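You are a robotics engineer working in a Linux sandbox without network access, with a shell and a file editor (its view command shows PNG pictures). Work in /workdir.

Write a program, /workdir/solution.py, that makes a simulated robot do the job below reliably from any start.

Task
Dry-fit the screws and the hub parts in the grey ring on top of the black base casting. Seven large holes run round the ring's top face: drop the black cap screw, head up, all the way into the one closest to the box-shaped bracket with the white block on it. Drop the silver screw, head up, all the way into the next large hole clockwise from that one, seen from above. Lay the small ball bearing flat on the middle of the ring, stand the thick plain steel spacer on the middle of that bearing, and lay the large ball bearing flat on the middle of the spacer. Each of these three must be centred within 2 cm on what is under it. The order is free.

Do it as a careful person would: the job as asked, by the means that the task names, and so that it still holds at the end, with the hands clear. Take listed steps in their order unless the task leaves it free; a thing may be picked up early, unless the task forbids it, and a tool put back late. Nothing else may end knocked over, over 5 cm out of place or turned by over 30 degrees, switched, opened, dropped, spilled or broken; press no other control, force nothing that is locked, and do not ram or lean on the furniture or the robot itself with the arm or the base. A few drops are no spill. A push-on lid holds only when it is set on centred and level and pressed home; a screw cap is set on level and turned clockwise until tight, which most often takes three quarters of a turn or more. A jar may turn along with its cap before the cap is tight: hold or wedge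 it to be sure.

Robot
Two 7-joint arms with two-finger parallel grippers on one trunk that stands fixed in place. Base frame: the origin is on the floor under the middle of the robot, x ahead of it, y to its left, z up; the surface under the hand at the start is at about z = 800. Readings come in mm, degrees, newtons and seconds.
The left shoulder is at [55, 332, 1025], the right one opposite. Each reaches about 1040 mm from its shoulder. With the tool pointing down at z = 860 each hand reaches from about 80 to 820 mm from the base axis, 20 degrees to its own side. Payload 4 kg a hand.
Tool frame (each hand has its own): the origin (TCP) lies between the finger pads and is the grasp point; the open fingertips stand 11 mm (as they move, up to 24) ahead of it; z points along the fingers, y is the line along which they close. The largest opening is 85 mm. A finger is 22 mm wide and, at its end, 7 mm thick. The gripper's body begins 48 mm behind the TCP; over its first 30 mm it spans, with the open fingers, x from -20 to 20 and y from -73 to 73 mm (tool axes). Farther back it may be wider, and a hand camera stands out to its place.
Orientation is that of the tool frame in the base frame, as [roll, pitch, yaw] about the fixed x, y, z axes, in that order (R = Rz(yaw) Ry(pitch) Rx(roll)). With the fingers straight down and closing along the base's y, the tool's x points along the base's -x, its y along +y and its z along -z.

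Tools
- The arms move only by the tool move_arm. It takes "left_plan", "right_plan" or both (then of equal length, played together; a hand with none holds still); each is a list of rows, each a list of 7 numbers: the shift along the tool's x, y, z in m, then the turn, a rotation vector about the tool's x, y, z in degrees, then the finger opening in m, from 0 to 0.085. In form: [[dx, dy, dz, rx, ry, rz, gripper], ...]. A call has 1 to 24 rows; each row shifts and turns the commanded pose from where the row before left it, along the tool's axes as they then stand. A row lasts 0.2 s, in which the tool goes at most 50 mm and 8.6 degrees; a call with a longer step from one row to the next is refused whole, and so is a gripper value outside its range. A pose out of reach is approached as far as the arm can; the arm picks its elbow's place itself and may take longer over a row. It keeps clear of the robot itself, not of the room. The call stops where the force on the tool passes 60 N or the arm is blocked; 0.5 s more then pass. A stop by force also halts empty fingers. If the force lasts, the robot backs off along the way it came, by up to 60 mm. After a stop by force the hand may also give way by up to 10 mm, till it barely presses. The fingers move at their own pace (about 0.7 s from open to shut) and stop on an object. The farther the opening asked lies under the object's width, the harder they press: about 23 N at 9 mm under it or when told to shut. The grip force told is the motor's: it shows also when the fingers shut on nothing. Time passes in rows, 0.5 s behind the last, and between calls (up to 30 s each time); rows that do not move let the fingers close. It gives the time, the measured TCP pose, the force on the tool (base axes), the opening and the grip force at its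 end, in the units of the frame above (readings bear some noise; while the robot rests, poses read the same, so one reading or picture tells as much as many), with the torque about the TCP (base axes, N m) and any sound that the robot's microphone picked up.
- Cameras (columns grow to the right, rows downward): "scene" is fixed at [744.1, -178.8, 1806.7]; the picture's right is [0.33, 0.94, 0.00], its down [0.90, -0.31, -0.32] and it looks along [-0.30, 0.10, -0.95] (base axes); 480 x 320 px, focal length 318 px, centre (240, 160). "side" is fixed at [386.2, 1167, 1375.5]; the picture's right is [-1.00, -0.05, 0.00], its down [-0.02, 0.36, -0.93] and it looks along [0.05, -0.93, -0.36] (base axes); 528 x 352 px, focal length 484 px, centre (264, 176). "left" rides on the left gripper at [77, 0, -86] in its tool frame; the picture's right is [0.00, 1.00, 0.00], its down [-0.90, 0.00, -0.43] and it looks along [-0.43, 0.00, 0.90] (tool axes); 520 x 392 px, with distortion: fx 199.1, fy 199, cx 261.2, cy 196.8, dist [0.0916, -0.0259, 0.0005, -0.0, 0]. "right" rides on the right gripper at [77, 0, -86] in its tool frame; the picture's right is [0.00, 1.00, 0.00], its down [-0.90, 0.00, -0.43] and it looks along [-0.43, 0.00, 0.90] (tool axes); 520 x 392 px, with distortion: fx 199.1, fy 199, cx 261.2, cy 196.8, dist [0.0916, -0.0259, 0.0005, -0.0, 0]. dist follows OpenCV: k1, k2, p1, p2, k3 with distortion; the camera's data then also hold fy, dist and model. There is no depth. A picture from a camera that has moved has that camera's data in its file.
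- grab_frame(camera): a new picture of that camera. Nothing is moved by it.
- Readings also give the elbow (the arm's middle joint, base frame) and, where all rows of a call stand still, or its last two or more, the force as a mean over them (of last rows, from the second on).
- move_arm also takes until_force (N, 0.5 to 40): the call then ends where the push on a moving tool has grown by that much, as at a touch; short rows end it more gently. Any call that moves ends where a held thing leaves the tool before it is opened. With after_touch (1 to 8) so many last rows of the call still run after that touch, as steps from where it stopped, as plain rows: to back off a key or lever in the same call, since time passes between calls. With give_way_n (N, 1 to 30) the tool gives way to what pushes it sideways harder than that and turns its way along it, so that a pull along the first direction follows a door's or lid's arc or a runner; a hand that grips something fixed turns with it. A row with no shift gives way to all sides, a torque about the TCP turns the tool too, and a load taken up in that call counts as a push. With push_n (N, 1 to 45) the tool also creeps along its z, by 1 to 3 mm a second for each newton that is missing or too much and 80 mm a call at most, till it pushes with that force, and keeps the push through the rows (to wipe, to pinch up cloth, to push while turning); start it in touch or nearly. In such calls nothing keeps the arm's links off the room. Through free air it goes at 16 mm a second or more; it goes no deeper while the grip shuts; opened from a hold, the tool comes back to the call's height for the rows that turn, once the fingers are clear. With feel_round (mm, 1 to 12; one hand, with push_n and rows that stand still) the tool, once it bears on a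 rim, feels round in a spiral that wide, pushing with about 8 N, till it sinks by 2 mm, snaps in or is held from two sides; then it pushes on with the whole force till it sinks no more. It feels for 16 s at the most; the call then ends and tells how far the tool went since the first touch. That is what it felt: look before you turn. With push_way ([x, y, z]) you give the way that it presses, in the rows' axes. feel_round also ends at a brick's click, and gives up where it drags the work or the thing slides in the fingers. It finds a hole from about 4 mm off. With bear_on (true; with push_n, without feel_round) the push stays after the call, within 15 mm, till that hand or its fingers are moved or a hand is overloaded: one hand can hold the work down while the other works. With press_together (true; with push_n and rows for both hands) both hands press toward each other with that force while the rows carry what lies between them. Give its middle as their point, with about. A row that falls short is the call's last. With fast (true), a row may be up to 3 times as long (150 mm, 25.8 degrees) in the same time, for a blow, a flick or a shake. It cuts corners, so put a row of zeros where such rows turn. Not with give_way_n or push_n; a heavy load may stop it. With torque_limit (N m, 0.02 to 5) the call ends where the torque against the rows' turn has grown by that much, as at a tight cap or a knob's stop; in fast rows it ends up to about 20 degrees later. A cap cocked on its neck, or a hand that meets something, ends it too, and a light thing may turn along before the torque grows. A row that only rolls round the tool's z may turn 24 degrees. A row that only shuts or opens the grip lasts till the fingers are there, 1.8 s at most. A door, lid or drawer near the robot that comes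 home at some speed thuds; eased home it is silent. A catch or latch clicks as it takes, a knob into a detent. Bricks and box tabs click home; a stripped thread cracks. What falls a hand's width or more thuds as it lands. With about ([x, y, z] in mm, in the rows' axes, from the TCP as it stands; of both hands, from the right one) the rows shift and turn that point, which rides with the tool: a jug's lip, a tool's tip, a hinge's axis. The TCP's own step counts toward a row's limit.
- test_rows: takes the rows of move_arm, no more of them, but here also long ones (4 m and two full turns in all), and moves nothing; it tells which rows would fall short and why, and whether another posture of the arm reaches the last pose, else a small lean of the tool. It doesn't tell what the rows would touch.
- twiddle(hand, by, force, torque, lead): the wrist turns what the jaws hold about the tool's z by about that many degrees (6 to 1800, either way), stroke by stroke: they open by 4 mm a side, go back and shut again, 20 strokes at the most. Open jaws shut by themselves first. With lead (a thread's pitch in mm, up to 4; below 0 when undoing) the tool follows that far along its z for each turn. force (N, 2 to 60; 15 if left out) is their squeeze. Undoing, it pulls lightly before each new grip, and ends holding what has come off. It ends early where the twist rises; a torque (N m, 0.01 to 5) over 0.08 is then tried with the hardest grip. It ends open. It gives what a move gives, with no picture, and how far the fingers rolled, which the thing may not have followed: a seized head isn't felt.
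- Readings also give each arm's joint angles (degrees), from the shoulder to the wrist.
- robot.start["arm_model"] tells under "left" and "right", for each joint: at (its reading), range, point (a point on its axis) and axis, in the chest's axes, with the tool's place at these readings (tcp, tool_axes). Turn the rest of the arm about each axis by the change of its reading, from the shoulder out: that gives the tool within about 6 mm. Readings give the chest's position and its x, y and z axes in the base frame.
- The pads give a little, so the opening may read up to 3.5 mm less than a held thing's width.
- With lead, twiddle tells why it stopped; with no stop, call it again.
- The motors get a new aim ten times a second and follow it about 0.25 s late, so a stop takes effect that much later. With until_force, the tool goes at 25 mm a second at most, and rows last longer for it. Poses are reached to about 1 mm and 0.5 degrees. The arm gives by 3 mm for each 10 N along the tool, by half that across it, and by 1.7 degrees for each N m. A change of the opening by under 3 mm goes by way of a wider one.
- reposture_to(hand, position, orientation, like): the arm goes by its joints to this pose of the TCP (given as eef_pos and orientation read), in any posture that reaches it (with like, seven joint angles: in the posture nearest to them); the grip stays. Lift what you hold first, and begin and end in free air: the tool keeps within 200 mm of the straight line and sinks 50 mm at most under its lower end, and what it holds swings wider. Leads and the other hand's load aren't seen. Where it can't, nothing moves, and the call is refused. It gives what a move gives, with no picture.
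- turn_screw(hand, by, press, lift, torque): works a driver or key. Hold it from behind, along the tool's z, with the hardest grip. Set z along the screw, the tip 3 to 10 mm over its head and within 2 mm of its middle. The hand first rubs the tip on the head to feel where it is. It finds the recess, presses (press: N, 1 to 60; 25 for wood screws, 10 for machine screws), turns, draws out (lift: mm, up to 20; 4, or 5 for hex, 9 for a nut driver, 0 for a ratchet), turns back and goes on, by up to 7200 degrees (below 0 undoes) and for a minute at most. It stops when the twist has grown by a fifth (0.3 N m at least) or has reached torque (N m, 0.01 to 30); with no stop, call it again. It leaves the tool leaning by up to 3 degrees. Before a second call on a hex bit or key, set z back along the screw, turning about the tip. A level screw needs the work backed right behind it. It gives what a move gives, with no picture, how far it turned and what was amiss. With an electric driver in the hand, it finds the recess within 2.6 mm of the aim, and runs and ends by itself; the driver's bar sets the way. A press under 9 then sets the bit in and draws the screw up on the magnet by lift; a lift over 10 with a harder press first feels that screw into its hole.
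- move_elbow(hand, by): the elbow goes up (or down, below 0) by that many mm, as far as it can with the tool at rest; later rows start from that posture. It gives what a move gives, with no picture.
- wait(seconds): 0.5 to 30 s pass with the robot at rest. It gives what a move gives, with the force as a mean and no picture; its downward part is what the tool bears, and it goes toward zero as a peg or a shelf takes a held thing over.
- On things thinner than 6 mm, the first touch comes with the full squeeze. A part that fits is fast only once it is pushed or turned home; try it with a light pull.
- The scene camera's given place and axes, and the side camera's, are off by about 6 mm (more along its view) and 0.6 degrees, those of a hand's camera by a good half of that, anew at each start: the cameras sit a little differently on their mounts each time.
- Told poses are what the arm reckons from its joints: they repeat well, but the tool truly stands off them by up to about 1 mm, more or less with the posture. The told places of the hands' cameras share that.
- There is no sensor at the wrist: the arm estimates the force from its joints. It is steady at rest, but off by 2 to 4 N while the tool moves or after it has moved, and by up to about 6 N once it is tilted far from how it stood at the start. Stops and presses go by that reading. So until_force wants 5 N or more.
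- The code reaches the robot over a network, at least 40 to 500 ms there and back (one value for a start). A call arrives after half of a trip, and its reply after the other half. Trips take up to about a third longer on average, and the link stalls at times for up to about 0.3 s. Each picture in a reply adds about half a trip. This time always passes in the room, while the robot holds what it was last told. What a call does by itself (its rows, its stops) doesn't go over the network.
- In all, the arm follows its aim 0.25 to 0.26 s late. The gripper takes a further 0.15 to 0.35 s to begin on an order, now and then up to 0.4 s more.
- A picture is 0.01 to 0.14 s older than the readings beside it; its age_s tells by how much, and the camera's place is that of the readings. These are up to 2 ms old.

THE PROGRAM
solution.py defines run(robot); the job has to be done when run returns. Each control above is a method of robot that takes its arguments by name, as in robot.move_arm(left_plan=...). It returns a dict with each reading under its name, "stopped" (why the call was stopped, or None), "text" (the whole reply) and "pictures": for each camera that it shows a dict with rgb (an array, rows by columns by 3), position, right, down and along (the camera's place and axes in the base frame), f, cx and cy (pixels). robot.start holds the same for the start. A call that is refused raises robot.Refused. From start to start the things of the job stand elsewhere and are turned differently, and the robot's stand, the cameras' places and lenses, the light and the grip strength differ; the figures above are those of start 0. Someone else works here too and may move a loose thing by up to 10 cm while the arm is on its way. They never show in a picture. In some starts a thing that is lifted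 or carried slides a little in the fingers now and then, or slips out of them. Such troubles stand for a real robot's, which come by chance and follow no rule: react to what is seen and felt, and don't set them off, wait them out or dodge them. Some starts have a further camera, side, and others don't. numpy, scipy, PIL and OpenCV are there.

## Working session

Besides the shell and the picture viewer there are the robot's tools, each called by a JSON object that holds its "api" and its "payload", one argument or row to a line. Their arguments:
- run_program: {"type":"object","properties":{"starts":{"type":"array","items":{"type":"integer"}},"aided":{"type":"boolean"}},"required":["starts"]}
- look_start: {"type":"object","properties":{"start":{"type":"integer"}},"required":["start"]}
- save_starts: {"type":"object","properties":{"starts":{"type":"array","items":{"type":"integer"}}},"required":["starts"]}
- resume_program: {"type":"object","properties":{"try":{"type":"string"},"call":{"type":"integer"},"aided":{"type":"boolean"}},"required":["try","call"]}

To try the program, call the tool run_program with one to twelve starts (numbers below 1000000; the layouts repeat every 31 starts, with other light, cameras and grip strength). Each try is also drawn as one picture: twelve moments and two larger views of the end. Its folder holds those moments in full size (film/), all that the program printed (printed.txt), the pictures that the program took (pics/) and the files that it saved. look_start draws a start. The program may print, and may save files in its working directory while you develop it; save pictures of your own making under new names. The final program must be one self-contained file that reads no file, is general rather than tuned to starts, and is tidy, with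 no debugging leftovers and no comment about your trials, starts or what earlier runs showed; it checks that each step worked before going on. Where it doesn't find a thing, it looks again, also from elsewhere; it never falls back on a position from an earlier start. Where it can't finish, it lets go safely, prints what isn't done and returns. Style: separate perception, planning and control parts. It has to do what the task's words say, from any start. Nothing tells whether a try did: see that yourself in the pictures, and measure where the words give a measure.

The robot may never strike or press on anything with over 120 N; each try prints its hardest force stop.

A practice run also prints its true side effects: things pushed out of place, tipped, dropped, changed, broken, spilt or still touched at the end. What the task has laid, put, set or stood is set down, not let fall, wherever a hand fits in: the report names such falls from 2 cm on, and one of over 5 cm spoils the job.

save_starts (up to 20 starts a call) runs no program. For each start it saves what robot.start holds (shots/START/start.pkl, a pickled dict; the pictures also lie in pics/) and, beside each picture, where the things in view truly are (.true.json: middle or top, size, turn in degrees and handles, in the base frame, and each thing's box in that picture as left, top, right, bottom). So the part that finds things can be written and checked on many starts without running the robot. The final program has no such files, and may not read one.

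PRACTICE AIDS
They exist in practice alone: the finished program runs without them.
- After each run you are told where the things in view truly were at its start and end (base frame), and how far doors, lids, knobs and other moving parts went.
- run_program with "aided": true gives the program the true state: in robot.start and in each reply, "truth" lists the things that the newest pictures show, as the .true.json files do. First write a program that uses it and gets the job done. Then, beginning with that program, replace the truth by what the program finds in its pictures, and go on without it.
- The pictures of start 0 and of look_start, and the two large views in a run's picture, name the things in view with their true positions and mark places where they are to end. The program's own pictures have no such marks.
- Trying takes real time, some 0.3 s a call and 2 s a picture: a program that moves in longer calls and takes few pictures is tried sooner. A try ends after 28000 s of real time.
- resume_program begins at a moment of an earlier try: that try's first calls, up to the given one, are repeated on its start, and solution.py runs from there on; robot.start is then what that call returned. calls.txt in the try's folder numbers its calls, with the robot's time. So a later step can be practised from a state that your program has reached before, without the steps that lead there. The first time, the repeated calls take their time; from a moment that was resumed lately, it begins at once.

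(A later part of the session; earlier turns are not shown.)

{"api": "run_program", "payload": {
  "starts": [20001,20104,20207,20310,20413,20516,20619,20722,20825,20928,21031,21134]
}}

```text
start 20001: the program ran to its end; ended at 305 s after 185 calls; force stops 0; side effects: none; picture: runs/023_start20001/film.png
truly, at the start (base frame, mm): cap screw middle [548.0, 51.0, 806.0], turned -90.0 degrees; front ring hole top [650.0, -200.0, 1108.0], turned -90.0 degrees; zinc screw middle [582.0, 150.0, 805.0], turned -90.0 degrees; front left ring hole top [685.0, -139.0, 1108.0], turned -90.0 degrees; small ball bearing middle [296.0, -167.0, 807.0], turned -151.0 degrees; gear ring face top [720.0, -200.0, 1134.0], turned -90.0 degrees; large steel spacer middle [342.0, 236.0, 817.0], turned -65.0 degrees; large ball bearing middle [400.0, 15.0, 809.0], turned -172.0 degrees; route card middle [590.0, 320.0, 801.0], turned -86.0 degrees; base casting middle [717.0, -200.0, 967.0], turned -90.0 degrees; pin tray middle [543.0, 550.0, 812.0], turned -90.0 degrees; oil bottle cap middle [770.0, 190.0, 1003.0], turned -90.0 degrees
truly, at the end (base frame, mm): cap screw middle [650.0, -200.0, 1131.0], turned -20.0 degrees; front ring hole top [650.0, -200.0, 1108.0], turned -90.0 degrees; zinc screw middle [685.0, -139.0, 1127.0], turned 15.0 degrees; front left ring hole top [685.0, -139.0, 1108.0], turned -90.0 degrees; small ball bearing middle [719.0, -198.0, 1131.0], turned -77.0 degrees; gear ring face top [720.0, -200.0, 1134.0], turned -90.0 degrees; large steel spacer middle [719.0, -197.0, 1156.0], turned -116.0 degrees; large ball bearing middle [720.0, -196.0, 1182.0], turned 154.0 degrees
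Both screws and the three hub parts are fitted.

start 20104: the program ran to its end; ended at 363 s after 184 calls; force stops 0; side effects: none; picture: runs/023_start20104/film.png
truly, at the start (base frame, mm): cap screw middle [498.0, 1.0, 806.0], turned -90.0 degrees; front ring hole top [600.0, -250.0, 1108.0], turned -90.0 degrees; zinc screw middle [532.0, 100.0, 805.0], turned -90.0 degrees; front left ring hole top [635.0, -189.0, 1108.0], turned -90.0 degrees; small ball bearing middle [314.0, -320.0, 807.0], turned -87.0 degrees; gear ring face top [670.0, -250.0, 1134.0], turned -90.0 degrees; large steel spacer middle [250.0, -129.0, 817.0], turned -35.0 degrees; large ball bearing middle [404.0, 255.0, 809.0], turned 149.0 degrees; base casting middle [667.0, -250.0, 967.0], turned -90.0 degrees; route card middle [540.0, 270.0, 801.0], turned -86.0 degrees; pin tray middle [493.0, 500.0, 812.0], turned -90.0 degrees; oil bottle cap middle [720.0, 140.0, 1003.0], turned -90.0 degrees; pre-inked stamp middle [700.0, 300.0, 834.0], turned -90.0 degrees
truly, at the end (base frame, mm): cap screw middle [600.0, -251.0, 1131.0], turned -37.0 degrees; front ring hole top [600.0, -250.0, 1108.0], turned -90.0 degrees; zinc screw middle [635.0, -190.0, 1127.0], turned 14.0 degrees; front left ring hole top [635.0, -189.0, 1108.0], turned -90.0 degrees; small ball bearing middle [671.0, -248.0, 1131.0], turned 28.0 degrees; gear ring face top [670.0, -250.0, 1134.0], turned -90.0 degrees; large steel spacer middle [672.0, -249.0, 1156.0], turned -174.0 degrees; large ball bearing middle [672.0, -248.0, 1182.0], turned 98.0 degrees; base casting middle [667.0, -250.0, 967.0], turned -90.0 degrees
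Both screws and the three hub parts are fitted.

start 20207: the program ran to its end; ended at 304 s after 180 calls; force stops 0; side effects: none; picture: runs/023_start20207/film.png
truly, at the start (base frame, mm): cap screw middle [498.0, 51.0, 806.0], turned -90.0 degrees; front ring hole top [600.0, -200.0, 1108.0], turned -90.0 degrees; zinc screw middle [532.0, 150.0, 805.0], turned -90.0 degrees; front left ring hole top [635.0, -139.0, 1108.0], turned -90.0 degrees; small ball bearing middle [286.0, -247.0, 807.0], turned -120.0 degrees; gear ring face top [670.0, -200.0, 1134.0], turned -90.0 degrees; large steel spacer middle [274.0, -20.0, 817.0], turned 167.0 degrees; large ball bearing middle [438.0, 191.0, 809.0], turned 174.0 degrees; route card middle [540.0, 320.0, 801.0], turned -86.0 degrees; base casting middle [667.0, -200.0, 967.0], turned -90.0 degrees; oil bottle cap middle [720.0, 190.0, 1003.0], turned -90.0 degrees; pin tray middle [493.0, 550.0, 812.0], turned -90.0 degrees; pre-inked stamp middle [700.0, 350.0, 834.0], turned -90.0 degrees; oil bottle middle [720.0, 190.0, 904.0], turned -90.0 degrees
truly, at the end (base frame, mm): cap screw middle [600.0, -199.0, 1131.0], turned -32.0 degrees; front ring hole top [600.0, -200.0, 1108.0], turned -90.0 degrees; zinc screw middle [634.0, -140.0, 1127.0], turned 23.0 degrees; front left ring hole top [635.0, -139.0, 1108.0], turned -90.0 degrees; small ball bearing middle [671.0, -200.0, 1131.0], turned 121.0 degrees; gear ring face top [670.0, -200.0, 1134.0], turned -90.0 degrees; large steel spacer middle [671.0, -200.0, 1156.0], turned 65.0 degrees; large ball bearing middle [671.0, -200.0, 1182.0], turned 132.0 degrees; base casting middle [667.0, -200.0, 967.0], turned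 -90.0 degrees
Both screws and the three hub parts are fitted.

start 20310: the program ran to its end; ended at 309 s after 182 calls; force stops 0; side effects: none; picture: runs/023_start20310/film.png
truly, at the start (base frame, mm): cap screw middle [498.0, 1.0, 806.0], turned -90.0 degrees; front ring hole top [600.0, -250.0, 1108.0], turned -90.0 degrees; zinc screw middle [532.0, 100.0, 805.0], turned -90.0 degrees; front left ring hole top [635.0, -189.0, 1108.0], turned -90.0 degrees; small ball bearing middle [288.0, -321.0, 807.0], turned 149.0 degrees; gear ring face top [670.0, -250.0, 1134.0], turned -90.0 degrees; large steel spacer middle [273.0, 7.0, 817.0], turned -162.0 degrees; large ball bearing middle [277.0, 249.0, 809.0], turned 139.0 degrees; base casting middle [667.0, -250.0, 967.0], turned -90.0 degrees; route card middle [540.0, 270.0, 801.0], turned -86.0 degrees; pin tray middle [493.0, 500.0, 812.0], turned -90.0 degrees; oil bottle cap middle [720.0, 140.0, 1003.0], turned -90.0 degrees; pre-inked stamp middle [700.0, 300.0, 834.0], turned -90.0 degrees
truly, at the end (base frame, mm): cap screw middle [601.0, -250.0, 1131.0], turned -37.0 degrees; front ring hole top [600.0, -250.0, 1108.0], turned -90.0 degrees; zinc screw middle [634.0, -189.0, 1127.0], turned -6.0 degrees; front left ring hole top [635.0, -189.0, 1108.0], turned -90.0 degrees; small ball bearing middle [670.0, -249.0, 1131.0], turned -86.0 degrees; gear ring face top [670.0, -250.0, 1134.0], turned -90.0 degrees; large steel spacer middle [670.0, -249.0, 1156.0], turned 93.0 degrees; large ball bearing middle [670.0, -248.0, 1182.0], turned 78.0 degrees; base casting middle [667.0, -250.0, 967.0], turned -90.0 degrees
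Both screws and the three hub parts are fitted.

start 20413: the program ran to its end; ended at 337 s after 196 calls; force stops 0; side effects: none; picture: runs/023_start20413/film.png
truly, at the start (base frame, mm): cap screw middle [498.0, 101.0, 806.0], turned -90.0 degrees; front ring hole top [600.0, -150.0, 1108.0], turned -90.0 degrees; zinc screw middle [532.0, 200.0, 805.0], turned -90.0 degrees; front left ring hole top [635.0, -89.0, 1108.0], turned -90.0 degrees; small ball bearing middle [423.0, -187.0, 807.0], turned -124.0 degrees; gear ring face top [670.0, -150.0, 1134.0], turned -90.0 degrees; large steel spacer middle [255.0, 180.0, 817.0], turned 136.0 degrees; large ball bearing middle [311.0, 463.0, 809.0], turned 46.0 degrees; route card middle [540.0, 370.0, 801.0], turned -86.0 degrees; oil bottle cap middle [720.0, 240.0, 1003.0], turned -90.0 degrees; base casting middle [667.0, -150.0, 967.0], turned -90.0 degrees; pin tray middle [493.0, 600.0, 812.0], turned -90.0 degrees; oil bottle middle [720.0, 240.0, 904.0], turned -90.0 degrees; pre-inked stamp middle [700.0, 400.0, 834.0], turned -90.0 degrees
truly, at the end (base frame, mm): cap screw middle [600.0, -150.0, 1131.0], turned -28.0 degrees; front ring hole top [600.0, -150.0, 1108.0], turned -90.0 degrees; zinc screw middle [634.0, -89.0, 1127.0], turned 19.0 degrees; front left ring hole top [635.0, -89.0, 1108.0], turned -90.0 degrees; small ball bearing middle [670.0, -150.0, 1131.0], turned -79.0 degrees; gear ring face top [670.0, -150.0, 1134.0], turned -90.0 degrees; large steel spacer middle [669.0, -149.0, 1156.0], turned 83.0 degrees; large ball bearing middle [670.0, -148.0, 1182.0], turned -10.0 degrees; base casting middle [667.0, -150.0, 967.0], turned -90.0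 degrees
Both screws and the three hub parts are fitted.

start 20516: the program ran to its end; ended at 267 s after 161 calls; force stops 0; side effects: none; picture: runs/023_start20516/film.png
truly, at the start (base frame, mm): cap screw middle [548.0, 51.0, 806.0], turned -90.0 degrees; front ring hole top [650.0, -200.0, 1108.0], turned -90.0 degrees; zinc screw middle [582.0, 150.0, 805.0], turned -90.0 degrees; front left ring hole top [685.0, -139.0, 1108.0], turned -90.0 degrees; small ball bearing middle [285.0, -6.0, 807.0], turned 50.0 degrees; gear ring face top [720.0, -200.0, 1134.0], turned -90.0 degrees; large steel spacer middle [351.0, 184.0, 817.0], turned -114.0 degrees; large ball bearing middle [316.0, 291.0, 809.0], turned 49.0 degrees; route card middle [590.0, 320.0, 801.0], turned -86.0 degrees; base casting middle [717.0, -200.0, 967.0], turned -90.0 degrees; pin tray middle [543.0, 550.0, 812.0], turned -90.0 degrees; oil bottle cap middle [770.0, 190.0, 1003.0], turned -90.0 degrees
truly, at the end (base frame, mm): cap screw middle [650.0, -200.0, 1131.0], turned -16.0 degrees; front ring hole top [650.0, -200.0, 1108.0], turned -90.0 degrees; zinc screw middle [685.0, -138.0, 1127.0], turned 36.0 degrees; front left ring hole top [685.0, -139.0, 1108.0], turned -90.0 degrees; small ball bearing middle [719.0, -200.0, 1131.0], turned -60.0 degrees; gear ring face top [720.0, -200.0, 1134.0], turned -90.0 degrees; large steel spacer middle [720.0, -200.0, 1156.0], turned -168.0 degrees; large ball bearing middle [720.0, -201.0, 1182.0], turned -7.0 degrees
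Both screws and the three hub parts are fitted.

start 20619: the program ran to its end; ended at 371 s after 225 calls; force stops 0; side effects: none; picture: runs/023_start20619/film.png
truly, at the start (base frame, mm): cap screw middle [498.0, 1.0, 806.0], turned -90.0 degrees; front ring hole top [600.0, -250.0, 1108.0], turned -90.0 degrees; zinc screw middle [532.0, 100.0, 805.0], turned -90.0 degrees; front left ring hole top [635.0, -189.0, 1108.0], turned -90.0 degrees; small ball bearing middle [432.0, -27.0, 807.0], turned 88.0 degrees; gear ring face top [670.0, -250.0, 1134.0], turned -90.0 degrees; large steel spacer middle [254.0, 97.0, 817.0], turned 116.0 degrees; large ball bearing middle [440.0, 242.0, 809.0], turned 171.0 degrees; base casting middle [667.0, -250.0, 967.0], turned -90.0 degrees; route card middle [540.0, 270.0, 801.0], turned -86.0 degrees; pin tray middle [493.0, 500.0, 812.0], turned -90.0 degrees; oil bottle cap middle [720.0, 140.0, 1003.0], turned -90.0 degrees; pre-inked stamp middle [700.0, 300.0, 834.0], turned -90.0 degrees
truly, at the end (base frame, mm): cap screw middle [600.0, -251.0, 1131.0], turned -17.0 degrees; front ring hole top [600.0, -250.0, 1108.0], turned -90.0 degrees; zinc screw middle [635.0, -189.0, 1127.0], turned 31.0 degrees; front left ring hole top [635.0, -189.0, 1108.0], turned -90.0 degrees; small ball bearing middle [669.0, -251.0, 1131.0], turned 116.0 degrees; gear ring face top [670.0, -250.0, 1134.0], turned -90.0 degrees; large steel spacer middle [669.0, -251.0, 1156.0], turned 5.0 degrees; large ball bearing middle [669.0, -251.0, 1182.0], turned 139.0 degrees; base casting middle [667.0, -250.0, 967.0], turned -90.0 degrees
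Trouble: the spacer has slipped out of the fingers.
Trouble: the large bearing has slipped out of the fingers.
Both screws and the three hub parts are fitted.

start 20722: the program ran to its end; ended at 506 s after 327 calls; force stops 0; side effects: bearing small tipped; bearing small is still touched; bearing small doesn't lie flat; picture: runs/023_start20722/film.png
truly, at the start (base frame, mm): cap screw middle [498.0, 51.0, 806.0], turned -90.0 degrees; front ring hole top [600.0, -200.0, 1108.0], turned -90.0 degrees; zinc screw middle [532.0, 150.0, 805.0], turned -90.0 degrees; front left ring hole top [635.0, -139.0, 1108.0], turned -90.0 degrees; small ball bearing middle [344.0, -63.0, 807.0], turned -178.0 degrees; gear ring face top [670.0, -200.0, 1134.0], turned -90.0 degrees; large steel spacer middle [382.0, -153.0, 817.0], turned -154.0 degrees; large ball bearing middle [351.0, 27.0, 809.0], turned -164.0 degrees; route card middle [540.0, 320.0, 801.0], turned -86.0 degrees; base casting middle [667.0, -200.0, 967.0], turned -90.0 degrees; oil bottle cap middle [720.0, 190.0, 1003.0], turned -90.0 degrees; pin tray middle [493.0, 550.0, 812.0], turned -90.0 degrees; pre-inked stamp middle [700.0, 350.0, 834.0], turned -90.0 degrees; oil bottle middle [720.0, 190.0, 904.0], turned -90.0 degrees
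truly, at the end (base frame, mm): cap screw middle [600.0, -199.0, 1131.0], turned -10.0 degrees; front ring hole top [600.0, -200.0, 1108.0], turned -90.0 degrees; zinc screw middle [636.0, -140.0, 1127.0], turned 5.0 degrees; front left ring hole top [635.0, -139.0, 1108.0], turned -90.0 degrees; small ball bearing middle [103.0, 20.0, 765.0], turned 161.0 degrees; gear ring face top [670.0, -200.0, 1134.0], turned -90.0 degrees; large steel spacer middle [382.0, -153.0, 817.0], turned -154.0 degrees; large ball bearing middle [351.0, 27.0, 809.0], turned -164.0 degrees; base casting middle [667.0, -200.0, 967.0], turned -90.0 degrees
Trouble: the small bearing has slipped out of the fingers.
Trouble: the small bearing has slipped out of the fingers.
Trouble: the small bearing isn't to be seen.
Trouble: the small bearing isn't to be seen.
Trouble: the small bearing isn't to be seen.
Trouble: the small bearing isn't to be seen.
Not fitted: small bearing, spacer, large bearing

start 20825: the program ran to its end; ended at 334 s after 184 calls; force stops 0; side effects: none; picture: runs/023_start20825/film.png
truly, at the start (base frame, mm): cap screw middle [498.0, 51.0, 806.0], turned -90.0 degrees; front ring hole top [600.0, -200.0, 1108.0], turned -90.0 degrees; zinc screw middle [532.0, 150.0, 805.0], turned -90.0 degrees; front left ring hole top [635.0, -139.0, 1108.0], turned -90.0 degrees; small ball bearing middle [246.0, 1.0, 807.0], turned 167.0 degrees; gear ring face top [670.0, -200.0, 1134.0], turned -90.0 degrees; large steel spacer middle [343.0, -26.0, 817.0], turned -119.0 degrees; large ball bearing middle [284.0, 270.0, 809.0], turned -129.0 degrees; route card middle [540.0, 320.0, 801.0], turned -86.0 degrees; base casting middle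 [667.0, -200.0, 967.0], turned -90.0 degrees; oil bottle cap middle [720.0, 190.0, 1003.0], turned -90.0 degrees; pin tray middle [493.0, 550.0, 812.0], turned -90.0 degrees; pre-inked stamp middle [700.0, 350.0, 834.0], turned -90.0 degrees; oil bottle middle [720.0, 190.0, 904.0], turned -90.0 degrees
truly, at the end (base frame, mm): cap screw middle [600.0, -200.0, 1131.0], turned -58.0 degrees; front ring hole top [600.0, -200.0, 1108.0], turned -90.0 degrees; zinc screw middle [635.0, -140.0, 1127.0], turned 18.0 degrees; front left ring hole top [635.0, -139.0, 1108.0], turned -90.0 degrees; small ball bearing middle [669.0, -199.0, 1131.0], turned 28.0 degrees; gear ring face top [670.0, -200.0, 1134.0], turned -90.0 degrees; large steel spacer middle [668.0, -199.0, 1156.0], turned -69.0 degrees; large ball bearing middle [668.0, -199.0, 1182.0], turned 165.0 degrees; base casting middle [667.0, -200.0, 967.0], turned -90.0 degrees
Both screws and the three hub parts are fitted.

start 20928: the program ran to its end; ended at 281 s after 179 calls; force stops 0; side effects: none; picture: runs/023_start20928/film.png
truly, at the start (base frame, mm): cap screw middle [498.0, 51.0, 806.0], turned -90.0 degrees; front ring hole top [600.0, -200.0, 1108.0], turned -90.0 degrees; zinc screw middle [532.0, 150.0, 805.0], turned -90.0 degrees; front left ring hole top [635.0, -139.0, 1108.0], turned -90.0 degrees; small ball bearing middle [315.0, -70.0, 807.0], turned 43.0 degrees; gear ring face top [670.0, -200.0, 1134.0], turned -90.0 degrees; large steel spacer middle [338.0, 140.0, 817.0], turned 113.0 degrees; large ball bearing middle [415.0, 347.0, 809.0], turned -148.0 degrees; route card middle [540.0, 320.0, 801.0], turned -86.0 degrees; base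 casting middle [667.0, -200.0, 967.0], turned -90.0 degrees; oil bottle cap middle [720.0, 190.0, 1003.0], turned -90.0 degrees; pin tray middle [493.0, 550.0, 812.0], turned -90.0 degrees; pre-inked stamp middle [700.0, 350.0, 834.0], turned -90.0 degrees; oil bottle middle [720.0, 190.0, 904.0], turned -90.0 degrees
truly, at the end (base frame, mm): cap screw middle [600.0, -200.0, 1131.0], turned -32.0 degrees; front ring hole top [600.0, -200.0, 1108.0], turned -90.0 degrees; zinc screw middle [635.0, -140.0, 1127.0], turned 19.0 degrees; front left ring hole top [635.0, -139.0, 1108.0], turned -90.0 degrees; small ball bearing middle [671.0, -198.0, 1131.0], turned 84.0 degrees; gear ring face top [670.0, -200.0, 1134.0], turned -90.0 degrees; large steel spacer middle [670.0, -198.0, 1156.0], turned 66.0 degrees; large ball bearing middle [671.0, -198.0, 1182.0], turned 161.0 degrees; base casting middle [667.0, -200.0, 967.0], turned -90.0 degrees
Both screws and the three hub parts are fitted.

start 21031: the program ran to its end; ended at 301 s after 190 calls; force stops 0; side effects: none; picture: runs/023_start21031/film.png
truly, at the start (base frame, mm): cap screw middle [498.0, 51.0, 806.0], turned -90.0 degrees; front ring hole top [600.0, -200.0, 1108.0], turned -90.0 degrees; zinc screw middle [532.0, 150.0, 805.0], turned -90.0 degrees; front left ring hole top [635.0, -139.0, 1108.0], turned -90.0 degrees; small ball bearing middle [366.0, -335.0, 807.0], turned -136.0 degrees; gear ring face top [670.0, -200.0, 1134.0], turned -90.0 degrees; large steel spacer middle [413.0, -170.0, 817.0], turned -96.0 degrees; large ball bearing middle [341.0, 405.0, 809.0], turned 113.0 degrees; route card middle [540.0, 320.0, 801.0], turned -86.0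 degrees; base casting middle [667.0, -200.0, 967.0], turned -90.0 degrees; oil bottle cap middle [720.0, 190.0, 1003.0], turned -90.0 degrees; pin tray middle [493.0, 550.0, 812.0], turned -90.0 degrees; pre-inked stamp middle [700.0, 350.0, 834.0], turned -90.0 degrees; oil bottle middle [720.0, 190.0, 904.0], turned -90.0 degrees
truly, at the end (base frame, mm): cap screw middle [600.0, -200.0, 1131.0], turned -32.0 degrees; front ring hole top [600.0, -200.0, 1108.0], turned -90.0 degrees; zinc screw middle [634.0, -138.0, 1127.0], turned 19.0 degrees; front left ring hole top [635.0, -139.0, 1108.0], turned -90.0 degrees; small ball bearing middle [673.0, -200.0, 1131.0], turned -33.0 degrees; gear ring face top [670.0, -200.0, 1134.0], turned -90.0 degrees; large steel spacer middle [672.0, -200.0, 1156.0], turned -49.0 degrees; large ball bearing middle [672.0, -201.0, 1182.0], turned 56.0 degrees; base casting middle [667.0, -200.0, 967.0], turned -90.0 degrees
Both screws and the three hub parts are fitted.

start 21134: the program ran to its end; ended at 354 s after 184 calls; force stops 0; side effects: none; picture: runs/023_start21134/film.png
truly, at the start (base frame, mm): cap screw middle [548.0, 101.0, 806.0], turned -90.0 degrees; front ring hole top [650.0, -150.0, 1108.0], turned -90.0 degrees; zinc screw middle [582.0, 200.0, 805.0], turned -90.0 degrees; front left ring hole top [685.0, -89.0, 1108.0], turned -90.0 degrees; small ball bearing middle [403.0, -167.0, 807.0], turned -22.0 degrees; gear ring face top [720.0, -150.0, 1134.0], turned -90.0 degrees; large steel spacer middle [328.0, 258.0, 817.0], turned 100.0 degrees; large ball bearing middle [422.0, 205.0, 809.0], turned -75.0 degrees; route card middle [590.0, 370.0, 801.0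], turned -86.0 degrees; oil bottle cap middle [770.0, 240.0, 1003.0], turned -90.0 degrees; base casting middle [717.0, -150.0, 967.0], turned -90.0 degrees
truly, at the end (base frame, mm): cap screw middle [651.0, -150.0, 1131.0], turned -29.0 degrees; front ring hole top [650.0, -150.0, 1108.0], turned -90.0 degrees; zinc screw middle [684.0, -90.0, 1127.0], turned 43.0 degrees; front left ring hole top [685.0, -89.0, 1108.0], turned -90.0 degrees; small ball bearing middle [719.0, -150.0, 1131.0], turned 22.0 degrees; gear ring face top [720.0, -150.0, 1134.0], turned -90.0 degrees; large steel spacer middle [718.0, -150.0, 1156.0], turned 90.0 degrees; large ball bearing middle [719.0, -150.0, 1182.0], turned -116.0 degrees
Both screws and the three hub parts are fitted.
```

View /workdir/runs/023_start20722/film.png

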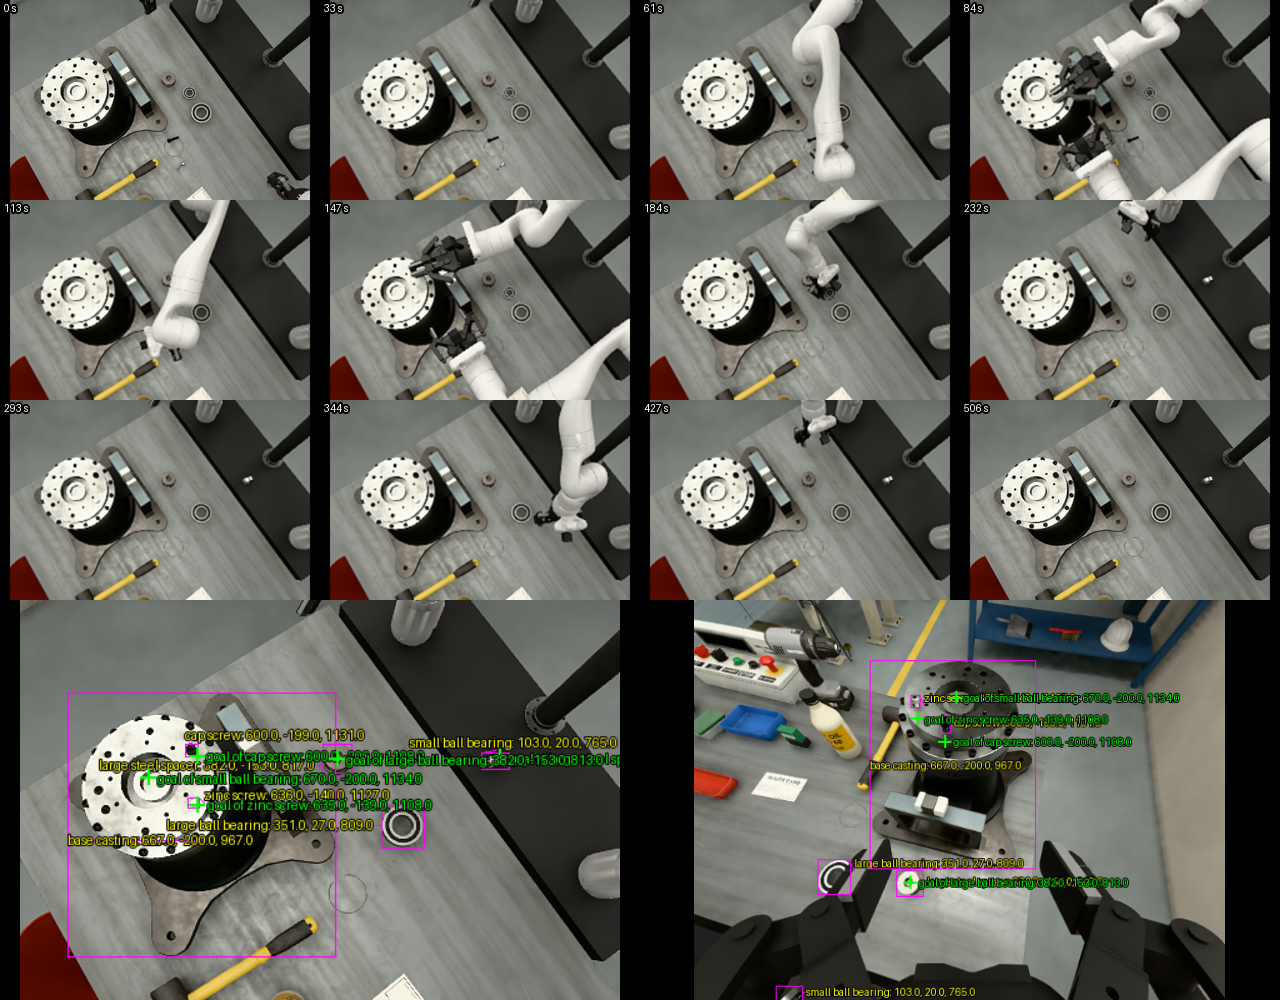

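```bash
cd /workdir && ls runs/023_start20722 runs/023_start20722/film; ls runs/023_start20722/pics | wc -l; cut -c1-170 runs/023_start20722/calls.txt | sed -n 95,185p
```

```text
runs/023_start20722:
calls.txt
film
film.png
pics
printed.txt
solution.py

runs/023_start20722/film:
00_0s.png
01_33s.png
02_61s.png
03_84s.png
04_113s.png
05_147s.png
06_184s.png
07_232s.png
08_293s.png
09_344s.png
10_427s.png
11_506s.png
144
95 181.6 s move_arm
96 183.6 s move_arm
97 185.8 s move_arm
98 186.0 s test_rows
99 189.4 s move_arm
100 190.4 s reposture_to
101 192.1 s move_arm
102 192.3 s test_rows
103 195.4 s move_arm
104 196.6 s wait
105 196.8 s grab_frame
106 198.7 s test_rows
107 202.0 s move_arm
108 203.2 s wait
109 203.5 s grab_frame
110 205.5 s move_arm
111 206.7 s wait
112 206.9 s grab_frame
113 209.0 s move_arm
114 211.9 s move_arm
115 213.9 s move_arm
116 215.7 s move_arm
117 215.9 s test_rows
118 219.2 s move_arm
119 219.4 s test_rows
120 221.1 s move_arm
121 224.5 s reposture_to
122 226.5 s move_arm
123 226.7 s test_rows
124 229.0 s move_arm
125 230.2 s wait
126 230.4 s grab_frame
127 232.1 s test_rows
128 234.5 s move_arm
129 235.8 s wait
130 236.0 s grab_frame
131 237.6 s test_rows
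132 239.3 s move_arm
133 240.6 s wait
134 240.8 s grab_frame
135 242.5 s test_rows
136 244.7 s move_arm
137 246.0 s wait
138 246.2 s grab_frame
139 247.7 s test_rows
140 249.5 s move_arm
141 250.7 s wait
142 250.9 s grab_frame
143 252.3 s test_rows
144 254.6 s move_arm
145 255.8 s wait
146 256.0 s grab_frame
147 257.5 s test_rows
148 259.4 s move_arm
149 260.6 s wait
150 260.8 s grab_frame
151 262.2 s test_rows
152 263.9 s move_arm
153 265.1 s wait
154 265.4 s grab_frame
155 266.9 s test_rows
156 268.8 s move_arm
157 270.0 s wait
158 270.2 s grab_frame
159 272.5 s test_rows
160 274.7 s move_arm
161 276.0 s wait
162 276.2 s grab_frame
163 278.5 s test_rows
164 280.1 s move_arm
165 281.3 s wait
166 281.5 s grab_frame
167 283.7 s test_rows
168 286.2 s move_arm
169 287.4 s wait
170 287.6 s grab_frame
171 289.0 s test_rows
172 292.7 s move_arm
173 295.6 s reposture_to
174 295.8 s test_rows
175 298.1 s move_arm
176 299.3 s wait
177 299.6 s grab_frame
178 301.1 s test_rows
179 302.9 s move_arm
180 304.1 s wait
181 304.4 s grab_frame
182 306.0 s test_rows
183 308.2 s move_arm
184 309.5 s wait
185 309.7 s grab_frame
```

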